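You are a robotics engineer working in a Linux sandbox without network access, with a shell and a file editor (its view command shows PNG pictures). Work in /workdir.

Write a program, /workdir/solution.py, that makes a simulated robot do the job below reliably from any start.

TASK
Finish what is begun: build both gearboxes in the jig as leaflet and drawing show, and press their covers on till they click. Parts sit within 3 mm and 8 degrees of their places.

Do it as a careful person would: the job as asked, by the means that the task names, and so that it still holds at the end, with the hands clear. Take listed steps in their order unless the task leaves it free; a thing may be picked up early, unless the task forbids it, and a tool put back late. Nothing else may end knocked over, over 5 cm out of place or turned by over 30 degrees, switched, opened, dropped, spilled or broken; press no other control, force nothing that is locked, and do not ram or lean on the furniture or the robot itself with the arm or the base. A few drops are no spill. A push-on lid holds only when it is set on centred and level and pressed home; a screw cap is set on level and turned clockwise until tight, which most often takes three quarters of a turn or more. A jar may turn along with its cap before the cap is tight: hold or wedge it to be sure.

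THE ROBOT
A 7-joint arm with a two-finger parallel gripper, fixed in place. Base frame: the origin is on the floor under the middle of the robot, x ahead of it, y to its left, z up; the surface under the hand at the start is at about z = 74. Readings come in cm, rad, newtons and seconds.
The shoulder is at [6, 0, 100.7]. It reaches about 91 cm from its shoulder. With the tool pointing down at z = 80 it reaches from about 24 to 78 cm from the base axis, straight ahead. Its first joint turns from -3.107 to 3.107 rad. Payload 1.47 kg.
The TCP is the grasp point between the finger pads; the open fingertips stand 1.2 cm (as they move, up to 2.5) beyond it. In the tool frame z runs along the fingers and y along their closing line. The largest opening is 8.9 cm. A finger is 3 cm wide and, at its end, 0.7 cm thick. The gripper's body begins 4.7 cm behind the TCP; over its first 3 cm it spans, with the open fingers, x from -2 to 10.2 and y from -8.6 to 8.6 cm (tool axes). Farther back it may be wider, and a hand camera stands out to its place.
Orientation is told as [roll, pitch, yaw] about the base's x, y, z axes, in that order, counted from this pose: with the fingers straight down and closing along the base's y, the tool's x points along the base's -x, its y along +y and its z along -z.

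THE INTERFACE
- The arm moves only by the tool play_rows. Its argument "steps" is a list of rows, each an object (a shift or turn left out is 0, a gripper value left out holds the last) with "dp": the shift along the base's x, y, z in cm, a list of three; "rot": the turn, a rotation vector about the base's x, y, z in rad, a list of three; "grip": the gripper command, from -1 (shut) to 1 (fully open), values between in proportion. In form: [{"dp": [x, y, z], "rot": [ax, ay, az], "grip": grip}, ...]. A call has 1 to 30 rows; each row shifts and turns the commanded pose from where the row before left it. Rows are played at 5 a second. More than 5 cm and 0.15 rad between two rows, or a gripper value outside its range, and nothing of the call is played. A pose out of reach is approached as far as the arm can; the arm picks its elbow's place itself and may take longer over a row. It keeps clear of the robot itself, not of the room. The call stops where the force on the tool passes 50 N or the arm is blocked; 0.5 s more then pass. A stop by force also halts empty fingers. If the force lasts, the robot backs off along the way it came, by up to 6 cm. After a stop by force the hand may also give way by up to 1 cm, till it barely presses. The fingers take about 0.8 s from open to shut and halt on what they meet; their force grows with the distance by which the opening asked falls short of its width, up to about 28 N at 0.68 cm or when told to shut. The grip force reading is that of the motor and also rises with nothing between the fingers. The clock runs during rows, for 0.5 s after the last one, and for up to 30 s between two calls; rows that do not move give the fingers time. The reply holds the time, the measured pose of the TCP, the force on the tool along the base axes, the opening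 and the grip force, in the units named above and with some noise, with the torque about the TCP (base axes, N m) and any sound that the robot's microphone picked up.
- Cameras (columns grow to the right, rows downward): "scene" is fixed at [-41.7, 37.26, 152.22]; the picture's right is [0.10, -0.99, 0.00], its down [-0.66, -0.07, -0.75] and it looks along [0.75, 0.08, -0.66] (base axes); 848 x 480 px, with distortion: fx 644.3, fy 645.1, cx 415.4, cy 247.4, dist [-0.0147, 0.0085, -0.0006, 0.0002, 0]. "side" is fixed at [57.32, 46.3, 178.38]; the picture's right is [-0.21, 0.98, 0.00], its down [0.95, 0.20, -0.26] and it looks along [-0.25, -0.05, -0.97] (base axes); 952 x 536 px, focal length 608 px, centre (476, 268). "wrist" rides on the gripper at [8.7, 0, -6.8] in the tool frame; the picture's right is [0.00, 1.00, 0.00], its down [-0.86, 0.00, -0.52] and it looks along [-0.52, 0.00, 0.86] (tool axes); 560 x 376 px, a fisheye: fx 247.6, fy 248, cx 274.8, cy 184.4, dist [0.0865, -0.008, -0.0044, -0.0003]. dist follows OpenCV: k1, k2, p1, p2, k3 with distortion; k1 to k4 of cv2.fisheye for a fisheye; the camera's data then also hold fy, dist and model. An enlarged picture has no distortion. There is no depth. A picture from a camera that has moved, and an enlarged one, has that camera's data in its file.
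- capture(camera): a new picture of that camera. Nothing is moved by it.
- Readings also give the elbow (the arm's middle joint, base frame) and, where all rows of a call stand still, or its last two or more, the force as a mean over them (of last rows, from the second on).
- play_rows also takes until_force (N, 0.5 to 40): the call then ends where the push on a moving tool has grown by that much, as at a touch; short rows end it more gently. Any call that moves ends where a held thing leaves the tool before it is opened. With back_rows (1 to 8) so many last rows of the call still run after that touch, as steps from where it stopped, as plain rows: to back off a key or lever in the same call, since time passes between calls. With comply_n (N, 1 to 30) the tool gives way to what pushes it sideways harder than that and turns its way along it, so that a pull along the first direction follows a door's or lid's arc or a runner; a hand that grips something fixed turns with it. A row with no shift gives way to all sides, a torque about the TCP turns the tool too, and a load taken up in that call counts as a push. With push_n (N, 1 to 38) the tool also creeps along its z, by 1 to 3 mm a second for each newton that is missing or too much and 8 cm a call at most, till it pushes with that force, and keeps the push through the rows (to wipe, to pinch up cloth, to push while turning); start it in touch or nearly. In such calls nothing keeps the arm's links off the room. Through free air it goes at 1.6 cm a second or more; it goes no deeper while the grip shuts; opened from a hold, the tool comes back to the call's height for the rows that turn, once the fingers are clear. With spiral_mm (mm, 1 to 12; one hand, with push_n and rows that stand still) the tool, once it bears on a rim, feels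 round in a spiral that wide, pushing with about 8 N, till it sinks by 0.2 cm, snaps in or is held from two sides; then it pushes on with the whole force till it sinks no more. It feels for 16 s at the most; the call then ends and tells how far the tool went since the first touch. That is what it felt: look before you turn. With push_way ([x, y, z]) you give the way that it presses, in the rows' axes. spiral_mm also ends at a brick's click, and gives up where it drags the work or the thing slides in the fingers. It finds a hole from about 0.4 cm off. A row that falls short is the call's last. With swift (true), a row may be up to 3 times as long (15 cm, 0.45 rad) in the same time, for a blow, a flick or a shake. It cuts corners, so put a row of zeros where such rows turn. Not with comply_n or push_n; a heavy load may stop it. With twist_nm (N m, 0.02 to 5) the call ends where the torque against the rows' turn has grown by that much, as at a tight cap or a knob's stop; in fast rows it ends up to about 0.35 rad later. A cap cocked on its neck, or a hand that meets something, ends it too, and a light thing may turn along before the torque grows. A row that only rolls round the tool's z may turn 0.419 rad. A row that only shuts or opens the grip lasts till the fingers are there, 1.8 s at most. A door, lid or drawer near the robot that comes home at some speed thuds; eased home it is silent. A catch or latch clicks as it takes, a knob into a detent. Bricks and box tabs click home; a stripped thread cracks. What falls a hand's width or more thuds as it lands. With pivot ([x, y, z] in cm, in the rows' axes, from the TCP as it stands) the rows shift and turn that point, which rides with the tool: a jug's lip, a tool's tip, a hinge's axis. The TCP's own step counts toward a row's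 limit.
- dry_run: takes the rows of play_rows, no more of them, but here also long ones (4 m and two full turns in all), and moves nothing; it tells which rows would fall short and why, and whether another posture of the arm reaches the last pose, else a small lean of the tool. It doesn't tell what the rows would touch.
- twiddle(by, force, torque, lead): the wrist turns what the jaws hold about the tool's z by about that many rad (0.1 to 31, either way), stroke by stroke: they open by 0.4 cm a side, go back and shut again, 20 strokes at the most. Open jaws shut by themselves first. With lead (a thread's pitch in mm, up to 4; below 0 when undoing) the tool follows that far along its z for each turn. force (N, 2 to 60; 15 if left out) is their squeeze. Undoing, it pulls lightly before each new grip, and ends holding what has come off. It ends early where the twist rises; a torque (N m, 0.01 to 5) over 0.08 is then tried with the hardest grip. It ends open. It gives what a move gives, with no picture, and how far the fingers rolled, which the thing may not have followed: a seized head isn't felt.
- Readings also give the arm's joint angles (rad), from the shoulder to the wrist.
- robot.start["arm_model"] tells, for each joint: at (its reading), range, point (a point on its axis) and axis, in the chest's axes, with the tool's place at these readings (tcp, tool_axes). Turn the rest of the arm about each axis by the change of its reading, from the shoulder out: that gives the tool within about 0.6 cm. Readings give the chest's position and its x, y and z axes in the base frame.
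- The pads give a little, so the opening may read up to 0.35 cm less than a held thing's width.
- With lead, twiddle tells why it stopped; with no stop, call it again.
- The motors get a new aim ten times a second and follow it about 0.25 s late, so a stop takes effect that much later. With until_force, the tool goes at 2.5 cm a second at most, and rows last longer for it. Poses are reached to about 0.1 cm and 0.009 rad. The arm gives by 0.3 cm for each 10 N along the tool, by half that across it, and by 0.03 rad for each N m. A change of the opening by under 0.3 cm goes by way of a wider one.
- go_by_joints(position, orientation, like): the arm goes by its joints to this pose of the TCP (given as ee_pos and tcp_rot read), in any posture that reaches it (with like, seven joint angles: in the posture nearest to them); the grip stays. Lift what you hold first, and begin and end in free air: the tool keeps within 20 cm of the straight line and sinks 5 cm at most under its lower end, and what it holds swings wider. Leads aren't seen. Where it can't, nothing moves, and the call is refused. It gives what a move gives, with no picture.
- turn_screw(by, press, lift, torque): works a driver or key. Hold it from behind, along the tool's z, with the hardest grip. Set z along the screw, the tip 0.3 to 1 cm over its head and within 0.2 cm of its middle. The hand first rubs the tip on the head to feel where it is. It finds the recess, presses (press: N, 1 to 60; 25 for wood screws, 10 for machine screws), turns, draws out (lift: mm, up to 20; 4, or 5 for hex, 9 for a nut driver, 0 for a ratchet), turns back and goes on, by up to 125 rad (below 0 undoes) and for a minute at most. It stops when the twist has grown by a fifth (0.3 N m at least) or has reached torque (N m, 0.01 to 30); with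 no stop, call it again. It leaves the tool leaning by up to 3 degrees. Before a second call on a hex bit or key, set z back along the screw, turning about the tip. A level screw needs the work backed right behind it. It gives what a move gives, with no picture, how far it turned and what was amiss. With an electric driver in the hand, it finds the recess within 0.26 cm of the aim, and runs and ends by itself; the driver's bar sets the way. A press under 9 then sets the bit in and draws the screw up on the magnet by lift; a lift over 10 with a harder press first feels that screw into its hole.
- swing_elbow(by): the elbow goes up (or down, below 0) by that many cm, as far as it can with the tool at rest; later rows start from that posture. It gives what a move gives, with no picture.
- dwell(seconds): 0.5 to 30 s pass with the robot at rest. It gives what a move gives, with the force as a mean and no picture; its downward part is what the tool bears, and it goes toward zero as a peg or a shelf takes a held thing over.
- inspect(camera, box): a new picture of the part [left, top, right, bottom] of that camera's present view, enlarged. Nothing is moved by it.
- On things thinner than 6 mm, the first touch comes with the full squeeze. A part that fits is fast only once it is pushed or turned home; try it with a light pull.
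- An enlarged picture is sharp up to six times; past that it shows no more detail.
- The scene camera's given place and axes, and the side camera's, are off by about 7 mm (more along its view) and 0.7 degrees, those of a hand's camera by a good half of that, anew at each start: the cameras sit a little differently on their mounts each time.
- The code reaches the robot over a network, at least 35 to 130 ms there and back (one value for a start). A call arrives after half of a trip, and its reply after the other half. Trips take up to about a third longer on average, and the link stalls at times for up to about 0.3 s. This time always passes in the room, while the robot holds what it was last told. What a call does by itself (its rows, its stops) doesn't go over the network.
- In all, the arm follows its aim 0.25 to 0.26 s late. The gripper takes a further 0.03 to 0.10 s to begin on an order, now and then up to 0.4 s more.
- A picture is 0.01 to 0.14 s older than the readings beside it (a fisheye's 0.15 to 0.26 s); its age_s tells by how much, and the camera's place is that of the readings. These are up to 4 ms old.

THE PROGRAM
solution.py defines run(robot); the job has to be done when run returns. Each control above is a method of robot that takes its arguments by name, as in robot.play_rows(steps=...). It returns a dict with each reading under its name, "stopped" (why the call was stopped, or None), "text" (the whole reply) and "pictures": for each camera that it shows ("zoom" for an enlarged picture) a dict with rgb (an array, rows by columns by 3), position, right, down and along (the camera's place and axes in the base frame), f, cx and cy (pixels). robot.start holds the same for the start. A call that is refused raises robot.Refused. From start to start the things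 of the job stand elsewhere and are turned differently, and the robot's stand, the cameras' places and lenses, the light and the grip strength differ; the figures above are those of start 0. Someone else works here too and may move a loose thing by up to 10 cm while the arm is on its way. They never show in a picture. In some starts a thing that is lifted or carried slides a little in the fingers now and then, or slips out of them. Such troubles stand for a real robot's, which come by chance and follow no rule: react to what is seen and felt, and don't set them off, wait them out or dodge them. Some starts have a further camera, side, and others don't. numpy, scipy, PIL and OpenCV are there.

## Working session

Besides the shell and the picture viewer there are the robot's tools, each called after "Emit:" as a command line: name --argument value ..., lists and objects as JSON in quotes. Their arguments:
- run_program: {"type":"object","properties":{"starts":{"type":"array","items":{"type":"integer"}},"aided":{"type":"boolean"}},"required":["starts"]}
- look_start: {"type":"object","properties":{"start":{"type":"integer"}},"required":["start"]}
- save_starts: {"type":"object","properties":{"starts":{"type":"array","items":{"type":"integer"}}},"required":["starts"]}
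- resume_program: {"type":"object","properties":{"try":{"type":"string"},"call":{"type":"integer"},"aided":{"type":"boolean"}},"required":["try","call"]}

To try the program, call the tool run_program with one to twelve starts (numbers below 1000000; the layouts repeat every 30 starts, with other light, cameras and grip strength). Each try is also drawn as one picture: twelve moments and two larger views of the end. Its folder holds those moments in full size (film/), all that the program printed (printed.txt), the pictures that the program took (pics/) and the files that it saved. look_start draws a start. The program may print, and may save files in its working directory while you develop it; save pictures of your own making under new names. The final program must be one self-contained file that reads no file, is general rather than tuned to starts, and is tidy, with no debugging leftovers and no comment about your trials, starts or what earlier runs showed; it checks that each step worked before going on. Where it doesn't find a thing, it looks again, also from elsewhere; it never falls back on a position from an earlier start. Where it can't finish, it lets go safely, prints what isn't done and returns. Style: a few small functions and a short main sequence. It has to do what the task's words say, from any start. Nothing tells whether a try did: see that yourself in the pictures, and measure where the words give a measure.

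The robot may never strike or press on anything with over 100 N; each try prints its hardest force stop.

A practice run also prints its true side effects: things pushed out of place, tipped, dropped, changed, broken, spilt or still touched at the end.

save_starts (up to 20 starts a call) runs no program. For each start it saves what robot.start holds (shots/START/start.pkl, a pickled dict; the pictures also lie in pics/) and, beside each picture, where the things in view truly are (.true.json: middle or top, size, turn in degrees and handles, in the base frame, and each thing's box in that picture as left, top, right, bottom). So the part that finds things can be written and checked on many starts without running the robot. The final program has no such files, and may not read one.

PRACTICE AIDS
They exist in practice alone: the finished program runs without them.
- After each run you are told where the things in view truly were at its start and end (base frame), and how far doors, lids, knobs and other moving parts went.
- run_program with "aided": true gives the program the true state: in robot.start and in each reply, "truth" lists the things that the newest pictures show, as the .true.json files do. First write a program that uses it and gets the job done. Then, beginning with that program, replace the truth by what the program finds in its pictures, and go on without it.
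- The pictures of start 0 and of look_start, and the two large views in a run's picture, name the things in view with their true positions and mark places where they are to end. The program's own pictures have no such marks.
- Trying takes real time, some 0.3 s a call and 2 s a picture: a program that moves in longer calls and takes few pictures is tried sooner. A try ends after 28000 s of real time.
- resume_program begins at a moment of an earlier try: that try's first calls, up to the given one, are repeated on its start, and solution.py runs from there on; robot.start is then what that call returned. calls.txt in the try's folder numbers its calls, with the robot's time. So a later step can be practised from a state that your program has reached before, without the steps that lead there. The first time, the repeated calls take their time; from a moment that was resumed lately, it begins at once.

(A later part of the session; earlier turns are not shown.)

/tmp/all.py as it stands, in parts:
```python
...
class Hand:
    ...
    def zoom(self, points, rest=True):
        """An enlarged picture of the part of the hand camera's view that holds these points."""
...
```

Emit:
run_program --starts '[100,101,102,103,104,105,106,107,108,109,110,111]'

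```text
start 100: the program ran to its end; ended at 1465 s after 1051 calls; force stops 0; side effects: none; picture: runs/039_start100/film.png
truly, at the start (base frame, cm): housing half middle [39.5, 33.7, 75.4], turned -45.0 degrees; can motor middle [38.5, 41.3, 74.8], turned 31.0 degrees; crown wheel middle [22.4, 56.2, 75.6], turned -45.0 degrees; stop pawl middle [25.5, 53.1, 75.5], turned -45.0 degrees; step wheel middle [28.6, 50.0, 75.6], turned -45.0 degrees; cam wheel middle [31.8, 46.9, 75.6], turned -45.0 degrees; slide rack middle [49.0, 34.1, 74.3], turned 108.0 degrees; housing half middle [36.4, 30.6, 75.4], turned -45.0 degrees; can motor middle [30.1, 28.4, 74.8], turned -101.0 degrees; crown wheel middle [18.9, 52.7, 75.6], turned -45.0 degrees; stop pawl middle [22.0, 49.6, 75.5], turned -45.0 degrees; step wheel middle [25.1, 46.5, 75.6], turned -45.0 degrees; cam wheel middle [28.2, 43.3, 75.6], turned -45.0 degrees; slide rack middle [28.0, 21.6, 74.3], turned -99.0 degrees; housing cover middle [42.2, 14.7, 74.5], turned -142.0 degrees; housing cover middle [52.8, 21.9, 74.5], turned -28.0 degrees
truly, at the end (base frame, cm): housing half middle [39.5, 33.8, 75.4], turned -45.0 degrees; can motor middle [36.8, 36.6, 75.9], turned -45.0 degrees; crown wheel middle [35.2, 31.9, 75.8], turned -46.0 degrees; stop pawl middle [36.5, 30.5, 75.7], turned -45.0 degrees; step wheel middle [35.8, 31.2, 75.8], turned -45.0 degrees; cam wheel middle [40.4, 32.9, 75.8], turned -44.0 degrees; slide rack middle [42.5, 30.6, 75.4], turned -45.0 degrees; housing half middle [36.3, 30.7, 75.4], turned -45.0 degrees; can motor middle [24.7, 31.0, 74.8], turned -46.0 degrees; crown wheel middle [38.3, 35.0, 75.8], turned -45.0 degrees; stop pawl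 middle [39.7, 33.6, 75.7], turned -45.0 degrees; step wheel middle [38.9, 34.4, 75.8], turned -45.0 degrees; cam wheel middle [37.2, 29.8, 75.8], turned -44.0 degrees; slide rack middle [39.4, 27.6, 75.4], turned -44.0 degrees; housing cover middle [39.5, 33.8, 76.5], turned -45.0 degrees; housing cover middle [52.8, 21.9, 74.5], turned -28.0 degrees
Stopped, as a motor couldn't be brought to its seat. Not done: cover 2

start 101: the program ran to its end; ended at 1019 s after 711 calls; force stops 0; side effects: none; picture: runs/039_start101/film.png
truly, at the start (base frame, cm): housing half middle [43.0, 30.2, 75.4], turned -45.0 degrees; can motor middle [40.9, 39.5, 74.8], turned 97.0 degrees; crown wheel middle [26.0, 52.7, 75.6], turned -45.0 degrees; stop pawl middle [29.1, 49.6, 75.5], turned -45.0 degrees; step wheel middle [32.2, 46.5, 75.6], turned -45.0 degrees; cam wheel middle [35.3, 43.3, 75.6], turned -45.0 degrees; slide rack middle [38.7, 20.7, 74.3], turned -30.0 degrees; housing half middle [39.9, 27.1, 75.4], turned -45.0 degrees; can motor middle [29.5, 29.7, 74.8], turned 109.0 degrees; crown wheel middle [22.4, 49.1, 75.6], turned -45.0 degrees; stop pawl middle [25.5, 46.0, 75.5], turned -45.0 degrees; step wheel middle [28.6, 42.9, 75.6], turned -45.0 degrees; cam wheel middle [31.8, 39.8, 75.6], turned -45.0 degrees; slide rack middle [67.1, 7.0, 74.3], turned -178.0 degrees; housing cover middle [54.4, 28.3, 74.5], turned 160.0 degrees; housing cover middle [53.3, 5.2, 74.5], turned -100.0 degrees
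truly, at the end (base frame, cm): housing half middle [43.2, 30.2, 75.4], turned -45.0 degrees; can motor middle [40.5, 33.0, 75.9], turned -46.0 degrees; crown wheel middle [41.9, 31.4, 75.8], turned -46.0 degrees; stop pawl middle [40.3, 26.9, 75.7], turned -45.0 degrees; step wheel middle [42.7, 30.7, 75.8], turned -45.0 degrees; cam wheel middle [40.9, 26.2, 75.8], turned -45.0 degrees; slide rack middle [42.9, 24.0, 75.4], turned -45.0 degrees; housing half middle [40.0, 27.1, 75.4], turned -45.0 degrees; can motor middle [37.3, 29.9, 75.9], turned -45.0 degrees; crown wheel middle [38.9, 28.3, 75.8], turned -46.0 degrees; stop pawl middle [43.3, 30.0, 75.7], turned -45.0 degrees; step wheel middle [39.6, 27.6, 75.8], turned -45.0 degrees; cam wheel middle [44.1, 29.4, 75.8], turned -45.0 degrees; slide rack middle [46.2, 27.2, 75.4], turned -45.0 degrees; housing cover middle [40.0, 27.1, 76.5], turned -45.0 degrees; housing cover middle [43.2, 30.2, 76.5], turned -45.0 degrees
Both gearboxes are built, and their covers have clicked on.

start 102: the program ran to its end; ended at 1599 s after 1039 calls; force stops 0; side effects: none; picture: runs/039_start102/film.png
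truly, at the start (base frame, cm): housing half middle [50.1, 30.2, 75.4], turned -45.0 degrees; can motor middle [15.3, 48.7, 74.8], turned -70.0 degrees; crown wheel middle [33.0, 52.7, 75.6], turned -45.0 degrees; stop pawl middle [36.1, 49.6, 75.5], turned -45.0 degrees; step wheel middle [39.3, 46.4, 75.6], turned -45.0 degrees; cam wheel middle [42.4, 43.3, 75.6], turned -45.0 degrees; slide rack middle [55.6, 17.2, 74.3], turned 159.0 degrees; housing half middle [47.0, 27.1, 75.4], turned -45.0 degrees; can motor middle [15.4, 37.0, 74.8], turned -4.0 degrees; crown wheel middle [29.5, 49.1, 75.6], turned -45.0 degrees; stop pawl middle [32.6, 46.0, 75.5], turned -45.0 degrees; step wheel middle [35.7, 42.9, 75.6], turned -45.0 degrees; cam wheel middle [38.8, 39.8, 75.6], turned -45.0 degrees; slide rack middle [50.9, 3.9, 74.3], turned 25.0 degrees; housing cover middle [42.1, 15.0, 74.5], turned 99.0 degrees; housing cover middle [79.0, 5.3, 74.5], turned 29.0 degrees
truly, at the end (base frame, cm): housing half middle [50.1, 30.2, 75.4], turned -46.0 degrees; can motor middle [44.3, 29.8, 76.0], turned -45.0 degrees; crown wheel middle [48.9, 31.4, 75.8], turned -46.0 degrees; stop pawl middle [47.3, 26.9, 75.7], turned -44.0 degrees; step wheel middle [49.6, 30.7, 75.8], turned -45.0 degrees; cam wheel middle [51.0, 29.3, 75.8], turned -46.0 degrees; slide rack middle [50.1, 24.0, 75.4], turned -45.0 degrees; housing half middle [47.1, 27.1, 75.4], turned -45.0 degrees; can motor middle [47.5, 33.0, 75.9], turned -45.0 degrees; crown wheel middle [46.0, 28.3, 75.8], turned -46.0 degrees; stop pawl middle [50.2, 30.0, 75.7], turned -45.0 degrees; step wheel middle [46.6, 27.6, 75.8], turned -45.0 degrees; cam wheel middle [48.0, 26.2, 75.8], turned -45.0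 degrees; slide rack middle [53.1, 27.1, 75.4], turned -46.0 degrees; housing cover middle [50.1, 30.2, 76.5], turned -46.0 degrees; housing cover middle [47.1, 27.1, 76.5], turned -45.0 degrees
Both gearboxes are built, and their covers have clicked on.

start 103: the program ran to its end; ended at 1226 s after 840 calls; force stops 0; side effects: none; picture: runs/039_start103/film.png
truly, at the start (base frame, cm): housing half middle [46.5, 40.8, 75.4], turned -45.0 degrees; can motor middle [40.4, 48.7, 74.8], turned 31.0 degrees; crown wheel middle [29.5, 63.3, 75.6], turned -45.0 degrees; stop pawl middle [32.6, 60.2, 75.5], turned -45.0 degrees; step wheel middle [35.7, 57.1, 75.6], turned -45.0 degrees; cam wheel middle [38.8, 54.0, 75.6], turned -45.0 degrees; slide rack middle [64.2, 11.6, 74.3], turned 140.0 degrees; housing half middle [43.4, 37.7, 75.4], turned -45.0 degrees; can motor middle [34.8, 35.7, 74.8], turned 57.0 degrees; crown wheel middle [26.0, 59.8, 75.6], turned -45.0 degrees; stop pawl middle [29.1, 56.6, 75.5], turned -45.0 degrees; step wheel middle [32.2, 53.5, 75.6], turned -45.0 degrees; cam wheel middle [35.3, 50.4, 75.6], turned -45.0 degrees; slide rack middle [52.2, 18.8, 74.3], turned -63.0 degrees; housing cover middle [43.6, 25.9, 74.5], turned 176.0 degrees; housing cover middle [61.3, 30.6, 74.5], turned 88.0 degrees
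truly, at the end (base frame, cm): housing half middle [46.7, 40.8, 75.4], turned -45.0 degrees; can motor middle [44.0, 43.6, 75.9], turned -45.0 degrees; crown wheel middle [42.3, 38.9, 75.8], turned -45.0 degrees; stop pawl middle [46.9, 40.6, 75.7], turned -46.0 degrees; step wheel middle [43.0, 38.2, 75.8], turned -45.0 degrees; cam wheel middle [47.5, 39.9, 75.8], turned -45.0 degrees; slide rack middle [49.6, 37.7, 75.4], turned -45.0 degrees; housing half middle [43.6, 37.7, 75.4], turned -45.0 degrees; can motor middle [40.9, 40.3, 75.9], turned -45.0 degrees; crown wheel middle [45.5, 42.0, 75.8], turned -46.0 degrees; stop pawl middle [43.7, 37.5, 75.7], turned -45.0 degrees; step wheel middle [46.2, 41.3, 75.8], turned -45.0 degrees; cam wheel middle [44.4, 36.8, 75.8], turned -45.0 degrees; slide rack middle [46.6, 34.7, 75.4], turned -44.0 degrees; housing cover middle [43.6, 37.7, 76.5], turned -44.0 degrees; housing cover middle [46.7, 40.8, 76.5], turned -45.0 degrees
Both gearboxes are built, and their covers have clicked on.

start 104: the program ran to its end; ended at 1460 s after 1017 calls; force stops 0; side effects: none; picture: runs/039_start104/film.png
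truly, at the start (base frame, cm): housing half middle [46.8, -4.1, 75.4], turned -90.0 degrees; can motor middle [36.7, -1.2, 74.8], turned -21.0 degrees; crown wheel middle [50.6, 23.9, 75.6], turned -90.0 degrees; stop pawl middle [50.6, 19.5, 75.5], turned -90.0 degrees; step wheel middle [50.6, 15.1, 75.6], turned -90.0 degrees; cam wheel middle [50.6, 10.7, 75.6], turned -90.0 degrees; slide rack middle [36.0, -7.7, 74.3], turned 172.0 degrees; housing half middle [42.4, -4.1, 75.4], turned -90.0 degrees; can motor middle [37.7, 6.9, 74.8], turned -123.0 degrees; crown wheel middle [45.6, 23.9, 75.6], turned -90.0 degrees; stop pawl middle [45.6, 19.5, 75.5], turned -90.0 degrees; step wheel middle [45.6, 15.1, 75.6], turned -90.0 degrees; cam wheel middle [45.6, 10.7, 75.6], turned -90.0 degrees; slide rack middle [55.1, -21.7, 74.3], turned -76.0 degrees; housing cover middle [40.8, -19.8, 74.5], turned -110.0 degrees; housing cover middle [33.5, -34.9, 74.5], turned 139.0 degrees
truly, at the end (base frame, cm): housing half middle [46.8, -4.0, 75.4], turned -91.0 degrees; can motor middle [46.8, -0.1, 75.9], turned -89.0 degrees; crown wheel middle [46.8, -2.3, 75.8], turned -90.0 degrees; stop pawl middle [42.3, -4.3, 75.7], turned -89.0 degrees; step wheel middle [46.8, -3.2, 75.8], turned -90.0 degrees; cam wheel middle [42.3, -5.3, 75.8], turned -90.0 degrees; slide rack middle [42.2, -8.4, 75.4], turned -90.0 degrees; housing half middle [42.3, -4.0, 75.4], turned -90.0 degrees; can motor middle [42.3, -0.2, 75.9], turned -90.0 degrees; crown wheel middle [42.2, -2.3, 75.8], turned -89.0 degrees; stop pawl middle [46.8, -4.3, 75.7], turned -91.0 degrees; step wheel middle [42.2, -3.2, 75.8], turned -90.0 degrees; cam wheel middle [46.8, -5.3, 75.8],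 turned -90.0 degrees; slide rack middle [46.8, -8.4, 75.4], turned -90.0 degrees; housing cover middle [46.8, -4.0, 76.5], turned -89.0 degrees; housing cover middle [42.3, -4.0, 76.5], turned -90.0 degrees
Both gearboxes are built, and their covers have clicked on.

start 105: the program ran to its end; ended at 1038 s after 748 calls; force stops 0; side effects: none; picture: runs/039_start105/film.png
truly, at the start (base frame, cm): housing half middle [53.6, 33.7, 75.4], turned -45.0 degrees; can motor middle [49.2, 51.4, 74.8], turned -156.0 degrees; crown wheel middle [36.6, 56.2, 75.6], turned -45.0 degrees; stop pawl middle [39.7, 53.1, 75.5], turned -45.0 degrees; step wheel middle [42.8, 50.0, 75.6], turned -45.0 degrees; cam wheel middle [45.9, 46.9, 75.6], turned -45.0 degrees; slide rack middle [51.3, 10.4, 74.3], turned -142.0 degrees; housing half middle [50.5, 30.6, 75.4], turned -45.0 degrees; can motor middle [28.0, 34.6, 74.8], turned -40.0 degrees; crown wheel middle [33.0, 52.7, 75.6], turned -45.0 degrees; stop pawl middle [36.1, 49.6, 75.5], turned -45.0 degrees; step wheel middle [39.3, 46.4, 75.6], turned -45.0 degrees; cam wheel middle [42.4, 43.3, 75.6], turned -45.0 degrees; slide rack middle [51.0, 24.0, 74.3], turned -35.0 degrees; housing cover middle [62.5, 20.5, 74.5], turned -137.0 degrees; housing cover middle [69.6, 0.5, 74.5], turned -78.0 degrees
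truly, at the end (base frame, cm): housing half middle [53.6, 33.8, 75.4], turned -45.0 degrees; can motor middle [50.9, 36.5, 75.9], turned -44.0 degrees; crown wheel middle [52.4, 35.0, 75.8], turned -46.0 degrees; stop pawl middle [50.7, 30.5, 75.7], turned -45.0 degrees; step wheel middle [53.1, 34.3, 75.8], turned -45.0 degrees; cam wheel middle [51.4, 29.8, 75.8], turned -45.0 degrees; slide rack middle [56.7, 30.7, 75.4], turned -45.0 degrees; housing half middle [50.5, 30.7, 75.4], turned -45.0 degrees; can motor middle [47.9, 33.5, 75.9], turned -45.0 degrees; crown wheel middle [49.3, 32.0, 75.8], turned -46.0 degrees; stop pawl middle [53.9, 33.7, 75.7], turned -45.0 degrees; step wheel middle [50.0, 31.2, 75.8], turned -45.0 degrees; cam wheel middle [54.6, 32.9, 75.8], turned -46.0 degrees; slide rack middle [53.6, 27.5, 75.4], turned -45.0 degrees; housing cover middle [50.5, 30.7, 76.5], turned -45.0 degrees; housing cover middle [53.6, 33.8, 76.5], turned -44.0 degrees
Both gearboxes are built, and their covers have clicked on.

start 106: the program ran to its end; ended at 1201 s after 844 calls; force stops 0; side effects: none; picture: runs/039_start106/film.png
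truly, at the start (base frame, cm): housing half middle [57.2, 30.2, 75.4], turned -45.0 degrees; can motor middle [49.1, 35.9, 74.8], turned 55.0 degrees; crown wheel middle [40.1, 52.7, 75.6], turned -45.0 degrees; stop pawl middle [43.2, 49.6, 75.5], turned -45.0 degrees; step wheel middle [46.3, 46.4, 75.6], turned -45.0 degrees; cam wheel middle [49.4, 43.3, 75.6], turned -45.0 degrees; slide rack middle [75.3, 1.0, 74.3], turned 174.0 degrees; housing half middle [54.0, 27.0, 75.4], turned -45.0 degrees; can motor middle [48.0, 19.9, 74.8], turned -166.0 degrees; crown wheel middle [36.6, 49.1, 75.6], turned -45.0 degrees; stop pawl middle [39.7, 46.0, 75.5], turned -45.0 degrees; step wheel middle [42.8, 42.9, 75.6], turned -45.0 degrees; cam wheel middle [45.9, 39.8, 75.6], turned -45.0 degrees; slide rack middle [71.4, 23.3, 74.3], turned -47.0 degrees; housing cover middle [60.1, 12.6, 74.5], turned -88.0 degrees; housing cover middle [74.6, 7.8, 74.5], turned -138.0 degrees
truly, at the end (base frame, cm): housing half middle [57.1, 30.2, 75.4], turned -46.0 degrees; can motor middle [51.3, 29.9, 75.9], turned -45.0 degrees; crown wheel middle [55.8, 31.3, 75.8], turned -45.0 degrees; stop pawl middle [54.2, 27.0, 75.7], turned -45.0 degrees; step wheel middle [56.6, 30.7, 75.8], turned -45.0 degrees; cam wheel middle [55.0, 26.3, 75.8], turned -45.0 degrees; slide rack middle [57.1, 24.1, 75.4], turned -44.0 degrees; housing half middle [54.1, 27.2, 75.4], turned -45.0 degrees; can motor middle [54.3, 32.9, 75.9], turned -47.0 degrees; crown wheel middle [52.8, 28.4, 75.8], turned -45.0 degrees; stop pawl middle [57.2, 30.0, 75.7], turned -45.0 degrees; step wheel middle [53.5, 27.7, 75.8], turned -45.0 degrees; cam wheel middle [57.9, 29.3, 75.8], turned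 -46.0 degrees; slide rack middle [60.0, 27.1, 75.4], turned -46.0 degrees; housing cover middle [57.1, 30.2, 76.5], turned -45.0 degrees; housing cover middle [54.1, 27.2, 76.5], turned -45.0 degrees
Both gearboxes are built, and their covers have clicked on.

start 107: the program ran to its end; ended at 1210 s after 802 calls; force stops 0; side effects: none; picture: runs/039_start107/film.png
truly, at the start (base frame, cm): housing half middle [43.0, 44.3, 75.4], turned -45.0 degrees; can motor middle [28.0, 49.1, 74.8], turned 135.0 degrees; crown wheel middle [26.0, 66.8, 75.6], turned -45.0 degrees; stop pawl middle [29.1, 63.7, 75.5], turned -45.0 degrees; step wheel middle [32.2, 60.6, 75.6], turned -45.0 degrees; cam wheel middle [35.3, 57.5, 75.6], turned -45.0 degrees; slide rack middle [66.4, 27.2, 74.3], turned 1.0 degrees; housing half middle [39.9, 41.2, 75.4], turned -45.0 degrees; can motor middle [14.1, 47.5, 74.8], turned 141.0 degrees; crown wheel middle [22.4, 63.3, 75.6], turned -45.0 degrees; stop pawl middle [25.5, 60.2, 75.5], turned -45.0 degrees; step wheel middle [28.6, 57.1, 75.6], turned -45.0 degrees; cam wheel middle [31.8, 53.9, 75.6], turned -45.0 degrees; slide rack middle [51.8, 28.9, 74.3], turned -30.0 degrees; housing cover middle [42.0, 25.8, 74.5], turned 90.0 degrees; housing cover middle [61.0, 12.3, 74.5], turned -91.0 degrees
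truly, at the end (base frame, cm): housing half middle [43.0, 44.5, 75.4], turned -45.0 degrees; can motor middle [37.2, 44.1, 75.9], turned -45.0 degrees; crown wheel middle [38.7, 42.6, 75.8], turned 133.0 degrees; stop pawl middle [40.1, 41.1, 75.7], turned -44.0 degrees; step wheel middle [42.5, 45.0, 75.8], turned -45.0 degrees; cam wheel middle [43.9, 43.6, 75.8], turned -45.0 degrees; slide rack middle [46.0, 41.3, 75.4], turned -44.0 degrees; housing half middle [39.9, 41.4, 75.4], turned -45.0 degrees; can motor middle [40.3, 47.2, 75.9], turned -45.0 degrees; crown wheel middle [41.8, 45.7, 75.8], turned -45.0 degrees; stop pawl middle [43.1, 44.3, 75.7], turned -45.0 degrees; step wheel middle [39.4, 41.9, 75.8], turned -46.0 degrees; cam wheel middle [40.8, 40.4, 75.8], turned -46.0 degrees; slide rack middle [43.0, 38.2, 75.4], turned -45.0 degrees; housing cover middle [43.0, 44.5, 76.5], turned -45.0 degrees; housing cover middle [39.9, 41.4, 76.5], turned -45.0 degrees
Both gearboxes are built, and their covers have clicked on.

start 108: the program ran to its end; ended at 1150 s after 804 calls; force stops 0; side effects: none; picture: runs/039_start108/film.png
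truly, at the start (base frame, cm): housing half middle [43.0, 30.2, 75.4], turned -45.0 degrees; can motor middle [19.9, 41.2, 74.8], turned -142.0 degrees; crown wheel middle [26.0, 52.7, 75.6], turned -45.0 degrees; stop pawl middle [29.1, 49.6, 75.5], turned -45.0 degrees; step wheel middle [32.2, 46.5, 75.6], turned -45.0 degrees; cam wheel middle [35.3, 43.3, 75.6], turned -45.0 degrees; slide rack middle [46.6, 34.1, 74.3], turned -39.0 degrees; housing half middle [39.9, 27.1, 75.4], turned -45.0 degrees; can motor middle [25.5, 39.5, 74.8], turned 105.0 degrees; crown wheel middle [22.4, 49.1, 75.6], turned -45.0 degrees; stop pawl middle [25.5, 46.0, 75.5], turned -45.0 degrees; step wheel middle [28.6, 42.9, 75.6], turned -45.0 degrees; cam wheel middle [31.8, 39.8, 75.6], turned -45.0 degrees; slide rack middle [63.5, 7.2, 74.3], turned 131.0 degrees; housing cover middle [52.1, 22.7, 74.5], turned -109.0 degrees; housing cover middle [38.6, 15.3, 74.5], turned -69.0 degrees
truly, at the end (base frame, cm): housing half middle [43.1, 30.2, 75.4], turned -45.0 degrees; can motor middle [40.5, 32.9, 75.9], turned -44.0 degrees; crown wheel middle [38.8, 28.3, 75.8], turned -46.0 degrees; stop pawl middle [43.3, 30.1, 75.7], turned -46.0 degrees; step wheel middle [42.6, 30.8, 75.8], turned -46.0 degrees; cam wheel middle [40.9, 26.3, 75.8], turned -45.0 degrees; slide rack middle [46.1, 27.2, 75.4], turned -45.0 degrees; housing half middle [40.0, 27.1, 75.4], turned -45.0 degrees; can motor middle [37.4, 29.8, 75.9], turned -46.0 degrees; crown wheel middle [41.9, 31.5, 75.8], turned -46.0 degrees; stop pawl middle [40.2, 26.9, 75.7], turned -44.0 degrees; step wheel middle [39.5, 27.6, 75.8], turned -46.0 degrees; cam wheel middle [44.0, 29.3, 75.8], turned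 -45.0 degrees; slide rack middle [43.0, 24.1, 75.4], turned -46.0 degrees; housing cover middle [40.0, 27.1, 76.5], turned -45.0 degrees; housing cover middle [43.1, 30.2, 76.5], turned -45.0 degrees
Both gearboxes are built, and their covers have clicked on.

start 109: the program ran to its end; ended at 1093 s after 776 calls; force stops 0; side effects: none; picture: runs/039_start109/film.png
truly, at the start (base frame, cm): housing half middle [39.5, 40.8, 75.4], turned -45.0 degrees; can motor middle [25.2, 42.0, 74.8], turned -29.0 degrees; crown wheel middle [22.4, 63.3, 75.6], turned -45.0 degrees; stop pawl middle [25.5, 60.2, 75.5], turned -45.0 degrees; step wheel middle [28.6, 57.1, 75.6], turned -45.0 degrees; cam wheel middle [31.8, 53.9, 75.6], turned -45.0 degrees; slide rack middle [31.0, 30.8, 74.3], turned 85.0 degrees; housing half middle [36.4, 37.7, 75.4], turned -45.0 degrees; can motor middle [43.7, 47.2, 74.8], turned 143.0 degrees; crown wheel middle [18.9, 59.7, 75.6], turned -45.0 degrees; stop pawl middle [22.0, 56.6, 75.5], turned -45.0 degrees; step wheel middle [25.1, 53.5, 75.6], turned -45.0 degrees; cam wheel middle [28.2, 50.4, 75.6], turned -45.0 degrees; slide rack middle [54.8, 12.8, 74.3], turned 46.0 degrees; housing cover middle [21.8, 35.0, 74.5], turned 99.0 degrees; housing cover middle [60.8, 5.7, 74.5], turned 23.0 degrees
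truly, at the end (base frame, cm): housing half middle [39.6, 40.8, 75.4], turned -45.0 degrees; can motor middle [33.6, 40.5, 75.9], turned -46.0 degrees; crown wheel middle [38.4, 42.0, 75.8], turned -45.0 degrees; stop pawl middle [39.8, 40.6, 75.7], turned -45.0 degrees; step wheel middle [39.1, 41.3, 75.8], turned -45.0 degrees; cam wheel middle [37.3, 36.9, 75.8], turned -45.0 degrees; slide rack middle [39.4, 34.6, 75.4], turned -45.0 degrees; housing half middle [36.4, 37.8, 75.4], turned -45.0 degrees; can motor middle [36.9, 43.6, 75.9], turned -45.0 degrees; crown wheel middle [35.1, 38.9, 75.8], turned -46.0 degrees; stop pawl middle [36.5, 37.6, 75.7], turned -45.0 degrees; step wheel middle [35.8, 38.3, 75.8], turned -44.0 degrees; cam wheel middle [40.5, 39.9, 75.8], turned -45.0 degrees; slide rack middle [42.5, 37.7, 75.4], turned -44.0 degrees; housing cover middle [39.6, 40.8, 76.5], turned -44.0 degrees; housing cover middle [36.4, 37.8, 76.5], turned -45.0 degrees
Both gearboxes are built, and their covers have clicked on.

start 110: the program ran to its end; ended at 1099 s after 746 calls; force stops 0; side effects: none; picture: runs/039_start110/film.png
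truly, at the start (base frame, cm): housing half middle [46.8, -19.1, 75.4], turned -90.0 degrees; can motor middle [34.2, -9.0, 74.8], turned 92.0 degrees; crown wheel middle [50.6, 8.9, 75.6], turned -90.0 degrees; stop pawl middle [50.6, 4.5, 75.5], turned -90.0 degrees; step wheel middle [50.6, 0.1, 75.6], turned -90.0 degrees; cam wheel middle [50.6, -4.3, 75.6], turned -90.0 degrees; slide rack middle [33.1, -31.0, 74.3], turned 14.0 degrees; housing half middle [42.4, -19.1, 75.4], turned -90.0 degrees; can motor middle [31.2, 15.7, 74.8], turned 98.0 degrees; crown wheel middle [45.6, 8.9, 75.6], turned -90.0 degrees; stop pawl middle [45.6, 4.5, 75.5], turned -90.0 degrees; step wheel middle [45.6, 0.1, 75.6], turned -90.0 degrees; cam wheel middle [45.6, -4.3, 75.6], turned -90.0 degrees; slide rack middle [53.6, -18.8, 74.3], turned 92.0 degrees; housing cover middle [32.4, -21.3, 74.5], turned 158.0 degrees; housing cover middle [34.6, -39.7, 74.5], turned 76.0 degrees
truly, at the end (base frame, cm): housing half middle [46.9, -19.0, 75.4], turned -90.0 degrees; can motor middle [42.4, -15.3, 75.9], turned -88.0 degrees; crown wheel middle [46.8, -17.3, 75.8], turned -89.0 degrees; stop pawl middle [46.9, -19.3, 75.7], turned -90.0 degrees; step wheel middle [46.9, -18.3, 75.8], turned -91.0 degrees; cam wheel middle [46.9, -20.3, 75.8], turned -91.0 degrees; slide rack middle [42.3, -23.4, 75.4], turned -90.0 degrees; housing half middle [42.5, -19.2, 75.4], turned -90.0 degrees; can motor middle [46.9, -15.2, 75.9], turned -90.0 degrees; crown wheel middle [42.5, -17.5, 75.8], turned 90.0 degrees; stop pawl middle [42.5, -19.4, 75.7], turned -90.0 degrees; step wheel middle [42.5, -18.5, 75.8], turned -90.0 degrees; cam wheel middle [42.4, -20.4, 75.8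], turned -90.0 degrees; slide rack middle [46.9, -23.4, 75.4], turned -90.0 degrees; housing cover middle [42.5, -19.2, 76.5], turned -90.0 degrees; housing cover middle [46.9, -19.0, 76.5], turned -90.0 degrees
Both gearboxes are built, and their covers have clicked on.

start 111: the program ran to its end; ended at 992 s after 692 calls; force stops 0; side effects: none; picture: runs/039_start111/film.png
truly, at the start (base frame, cm): housing half middle [53.6, 40.8, 75.4], turned -45.0 degrees; can motor middle [41.7, 36.4, 74.8], turned 23.0 degrees; crown wheel middle [36.6, 63.3, 75.6], turned -45.0 degrees; stop pawl middle [39.7, 60.2, 75.5], turned -45.0 degrees; step wheel middle [42.8, 57.1, 75.6], turned -45.0 degrees; cam wheel middle [45.9, 53.9, 75.6], turned -45.0 degrees; slide rack middle [54.0, 21.7, 74.3], turned 13.0 degrees; housing half middle [50.5, 37.7, 75.4], turned -45.0 degrees; can motor middle [27.8, 50.3, 74.8], turned 2.0 degrees; crown wheel middle [33.0, 59.7, 75.6], turned -45.0 degrees; stop pawl middle [36.1, 56.6, 75.5], turned -45.0 degrees; step wheel middle [39.3, 53.5, 75.6], turned -45.0 degrees; cam wheel middle [42.4, 50.4, 75.6], turned -45.0 degrees; slide rack middle [44.1, 31.0, 74.3], turned 147.0 degrees; housing cover middle [64.5, 12.3, 74.5], turned -137.0 degrees; housing cover middle [68.3, 32.0, 74.5], turned -101.0 degrees
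truly, at the end (base frame, cm): housing half middle [53.8, 40.8, 75.4], turned -45.0 degrees; can motor middle [51.1, 43.6, 75.9], turned -46.0 degrees; crown wheel middle [49.4, 38.9, 75.8], turned -45.0 degrees; stop pawl middle [53.9, 40.6, 75.7], turned -45.0 degrees; step wheel middle [53.3, 41.3, 75.8], turned -45.0 degrees; cam wheel middle [54.6, 39.9, 75.8], turned -45.0 degrees; slide rack middle [53.6, 34.7, 75.4], turned -46.0 degrees; housing half middle [50.7, 37.7, 75.4], turned -45.0 degrees; can motor middle [48.0, 40.4, 75.9], turned -45.0 degrees; crown wheel middle [52.5, 42.0, 75.8], turned -46.0 degrees; stop pawl middle [50.8, 37.5, 75.7], turned -44.0 degrees; step wheel middle [50.1, 38.2, 75.8], turned -45.0 degrees; cam wheel middle [51.5, 36.8, 75.8], turned -45.0 degrees; slide rack middle [56.7, 37.8, 75.4], turned -45.0 degrees; housing cover middle [53.8, 40.8, 76.5], turned -45.0 degrees; housing cover middle [50.7, 37.7, 76.5], turned -45.0 degrees
Both gearboxes are built, and their covers have clicked on.
```

```bash
cd /workdir; ls runs/039_start100/pics | wc -l; head -5 runs/039_start100/calls.txt | cut -c1-300; wc -l runs/039_start100/calls.txt; ls runs/039_start100/pics | tail -5; cmp solution.py dev/final_1345.py
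```

```text
330
1 4.2 s play_rows
2 5.8 s dwell
3 5.8 s capture
4 12.0 s play_rows
5 13.1 s play_rows
1051 runs/039_start100/calls.txt
985_zoom.png
988_zoom.json
988_zoom.png
991_zoom.json
991_zoom.png
```

View /workdir/runs/039_start100/film.png

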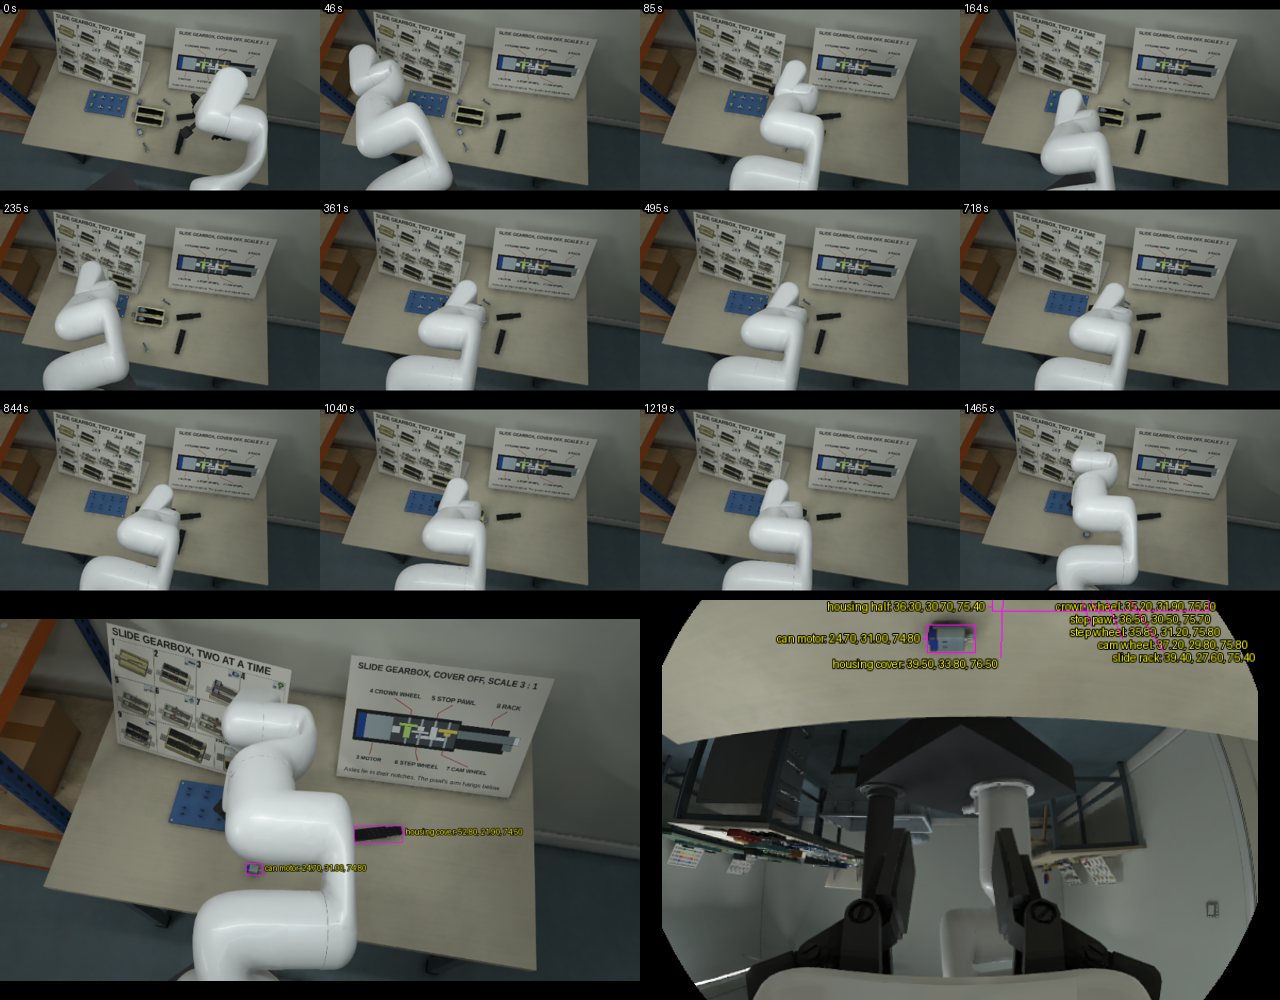

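```bash
cd /workdir && cat > dev/sheet.py <<'E'
"""sheet.py RUN first last [every] -> v/a.jpg : contact sheet of the zoom pictures"""
import sys,glob,os,cv2,numpy as np
run,a,b=sys.argv[1],int(sys.argv[2]),int(sys.argv[3]); ev=int(sys.argv[4]) if len(sys.argv)>4 else 1; S=int(sys.argv[5]) if len(sys.argv)>5 else 300
F=sorted(((int(os.path.basename(f).split('_')[0]),f) for f in glob.glob(run+'/pics/*zoom.png')))
F=[x for x in F if a<=x[0]<=b]
if ev==0: F=[x for i,x in enumerate(F) if i==0 or x[0]-F[i-1][0]>3]
else: F=F[::ev]
ims=[]
for n,f in F:
    im=cv2.resize(cv2.imread(f),(S,S),interpolation=cv2.INTER_AREA); cv2.putText(im,str(n),(4,20),0,.7,(0,0,255),2); ims.append(im)
C=1800//S
while len(ims)%C: ims.append(ims[0]*0)
cv2.imwrite('v/a.jpg',np.vstack([np.hstack(ims[i:i+C]) for i in range(0,len(ims),C)]),[1,88]); print([n for n,f in F])
E
python3 dev/sheet.py runs/039_start100 80 1051 0 225; cat dev/resume.py
```

```text
[80, 84, 91, 119, 123, 130, 140, 151, 175, 185, 218, 234, 269, 273, 296, 330, 340, 368, 378, 407, 423, 446, 496, 534, 544, 576, 617, 629, 662, 696, 747, 760, 790, 808, 827, 847, 864, 886, 903, 921, 941, 960, 985, 1004, 1023, 1043]
"""usage: resume.py RUN CALL FIRST_STEP [N_STEPS]  -> dev/res_snip.py (state at or before CALL; steps counted 0..13)"""
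import sys,base64,zlib; sys.path.insert(0,'/workdir/dev')
from st import *
run,call,first=sys.argv[1],int(sys.argv[2]),int(sys.argv[3]); count=int(sys.argv[4]) if len(sys.argv)>4 else 14
S=states(run); s=[s for s in S if s['n']<=call][-1]; g=np.load(run+'/ground.npz')
s=dict(s); s['ground']=g['ground']; s['on_table']=g['on_table']
blob=base64.b64encode(zlib.compress(pickle.dumps(s),9)).decode(); print('state of call',s['n'],s['kind'],len(blob))
open('dev/res_snip.py','w').write(f'''

def _init(b, hand):
    import base64, zlib, pickle
    s = pickle.loads(zlib.decompress(base64.b64decode("{blob}")))
    P = lambda a: Pose(*a); K = {{k.name: k for k in LEAFLET_ORDER}}
    b.hand = hand; hand.fix = P(s['fix']); b.tray = P(s['tray']); b.jig = P(s['jig']); b.housings = [P(h) for h in s['housings']]
    b.plan = Sheet(b.tray @ Pose.of(20, -2), (130, 60), .1); b.forks = [b.tray @ f for f in FORKS]; b.table_colour = s['colour']
    b.parts = [Part(K[n], P(p), l) for n, p, l in s['parts']]; b.ground = s['ground']; b.on_table = s['on_table']; b.slots = s.get('slots') or [h((6.12, 0, 0)) for h in b.housings]
    np.savez_compressed('ground.npz', ground=b.ground, on_table=b.on_table)
Bench.__init__ = _init
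_cnt = [0]
def _gate(f):
    def g(b, part, n):
        k = 2 * LEAFLET_ORDER.index(part.kind) + n
        if _cnt[0] or k == {first}:
            _cnt[0] = 1
            if k >= {first + count}: raise Trouble('the test is over')
            f(b, part, n)
    return g
install, close = _gate(install), _gate(close)
_run2 = run
def run(robot):
    a = robot.dwell(seconds=.5); a = dict(a); a['pictures'] = robot.capture(camera='wrist')['pictures']
    class W:
        start = a; Refused = robot.Refused
        def __getattr__(s, k): return getattr(robot, k)
    _run2(W())
''')
```

View /workdir/v/a.jpg

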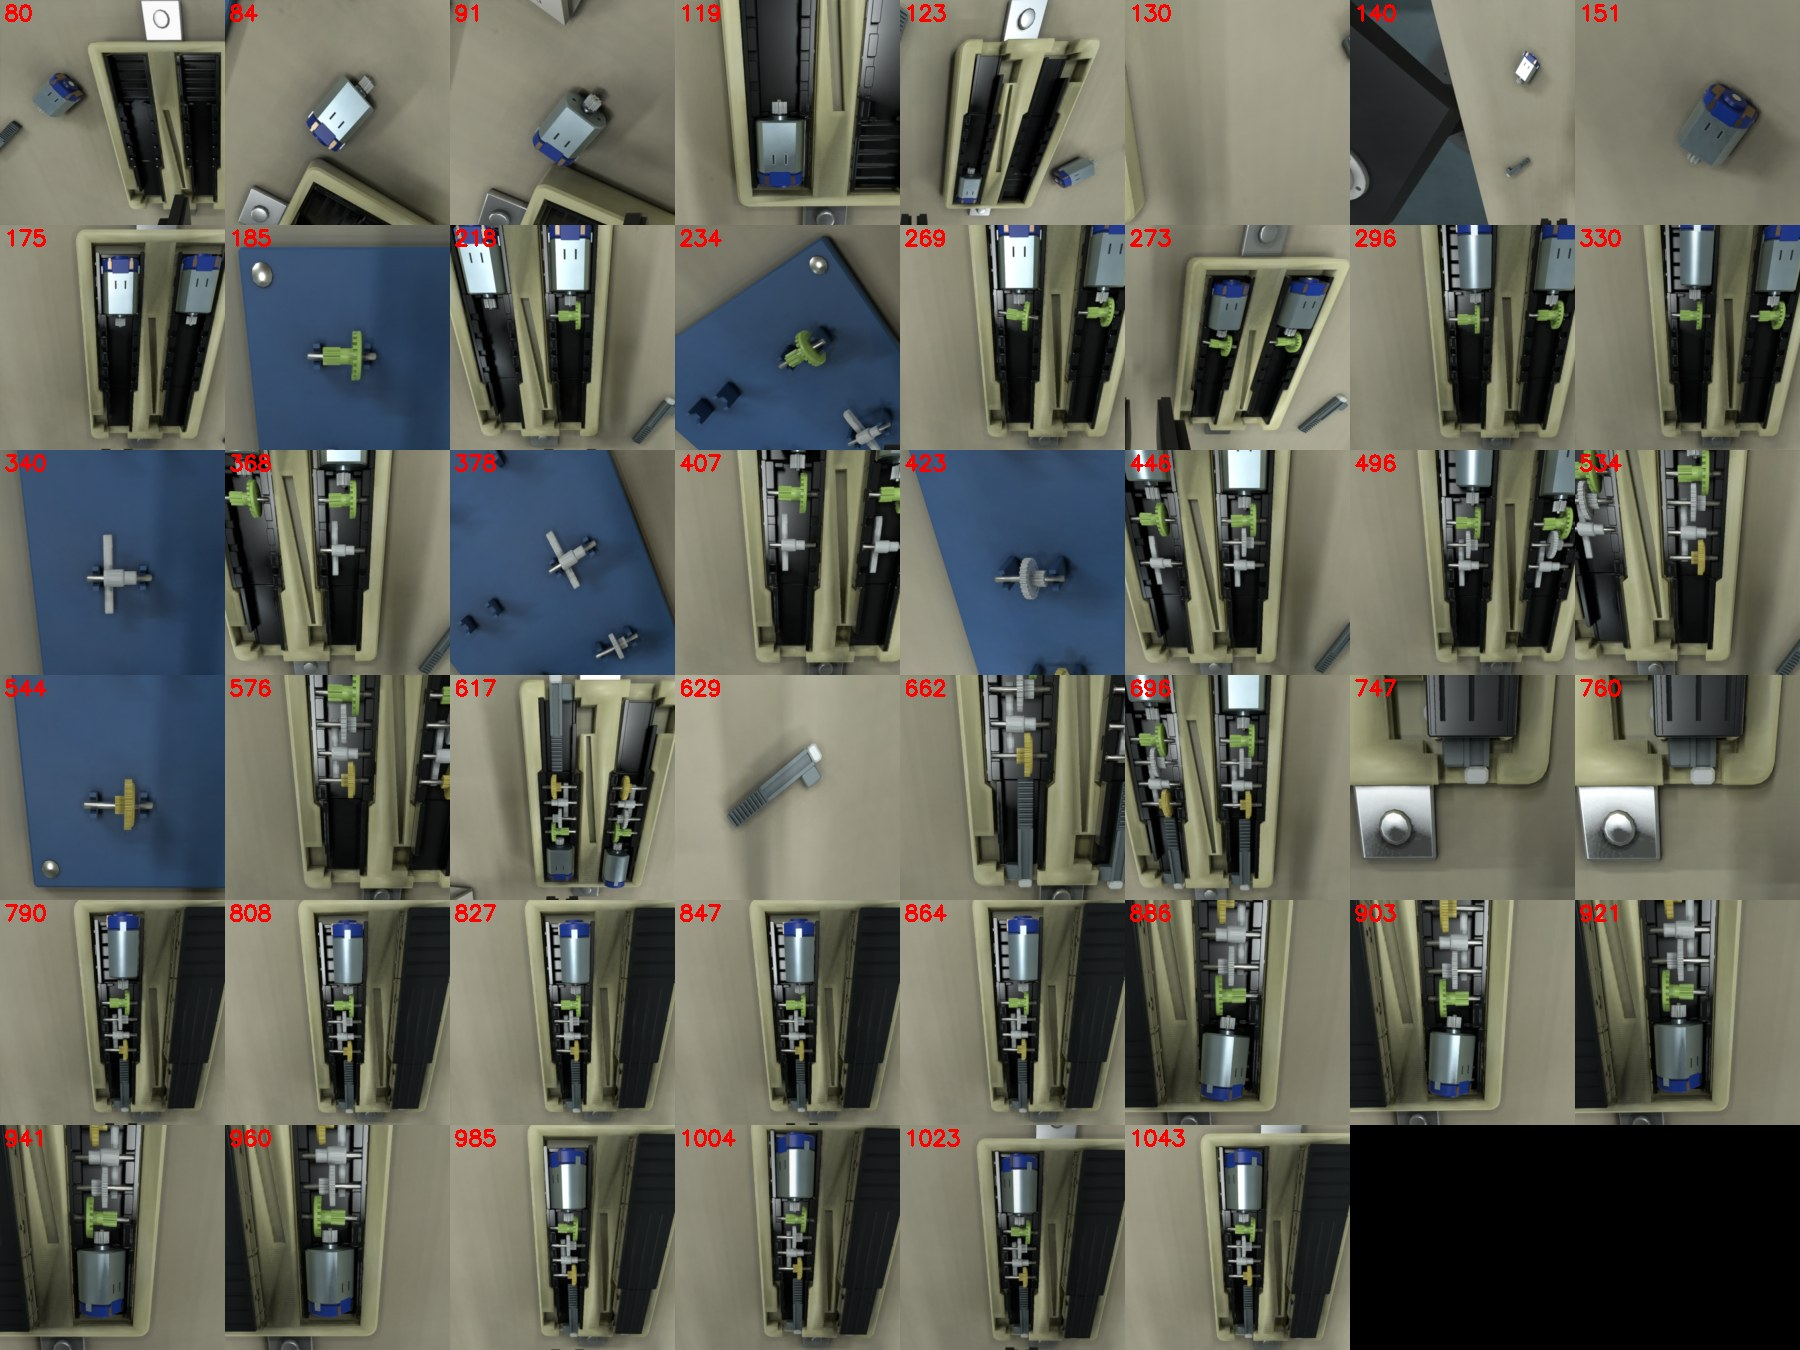

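```bash
cd /workdir && python3 - <<'E'
import cv2,numpy as np,glob,os
F=sorted((int(os.path.basename(f).split('_')[0]),f) for f in glob.glob('runs/039_start100/pics/*zoom.png'))
F=[x for x in F if 262<=x[0]<=303]; print([n for n,f in F])
ims=[cv2.resize(cv2.imread(f),(600,600),interpolation=cv2.INTER_AREA) for n,f in F[:6]]
while len(ims)%3: ims.append(ims[0]*0)
cv2.imwrite('v/b.jpg',np.vstack([np.hstack(ims[i:i+3]) for i in range(0,len(ims),3)]),[1,88])
E
sed -n 266,300p runs/039_start100/calls.txt | tr '\n' ';'; python3 dev/sheet.py runs/039_start102 80 1051 0 225
```

```text
[269, 273, 276, 296, 299, 302]
266 377.3 s inspect;267 379.6 s play_rows;268 380.5 s play_rows;269 382.3 s play_rows;270 383.6 s play_rows;271 385.0 s play_rows;272 386.9 s play_rows;273 388.3 s play_rows;274 389.6 s play_rows;275 390.6 s play_rows;276 391.9 s play_rows;277 393.2 s play_rows;278 394.6 s play_rows;279 395.9 s play_rows;280 397.3 s play_rows;281 398.6 s play_rows;282 400.0 s play_rows;283 401.3 s play_rows;284 402.4 s play_rows;285 403.8 s play_rows;286 405.3 s play_rows;287 407.1 s play_rows;288 408.4 s play_rows;289 409.4 s play_rows;290 410.9 s play_rows;291 412.5 s dwell;292 412.5 s inspect;293 413.7 s play_rows;294 415.2 s dwell;295 415.3 s inspect;296 416.6 s play_rows;297 418.2 s dwell;298 418.2 s inspect;299 420.9 s play_rows;300 422.5 s dwell;[81, 85, 92, 122, 129, 136, 166, 170, 177, 224, 231, 280, 287, 324, 337, 366, 373, 406, 413, 449, 459, 493, 509, 540, 577, 619, 639, 663, 679, 726, 741, 745, 760, 807, 811, 823, 852, 877, 881, 906, 940, 984, 997, 1025]
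```

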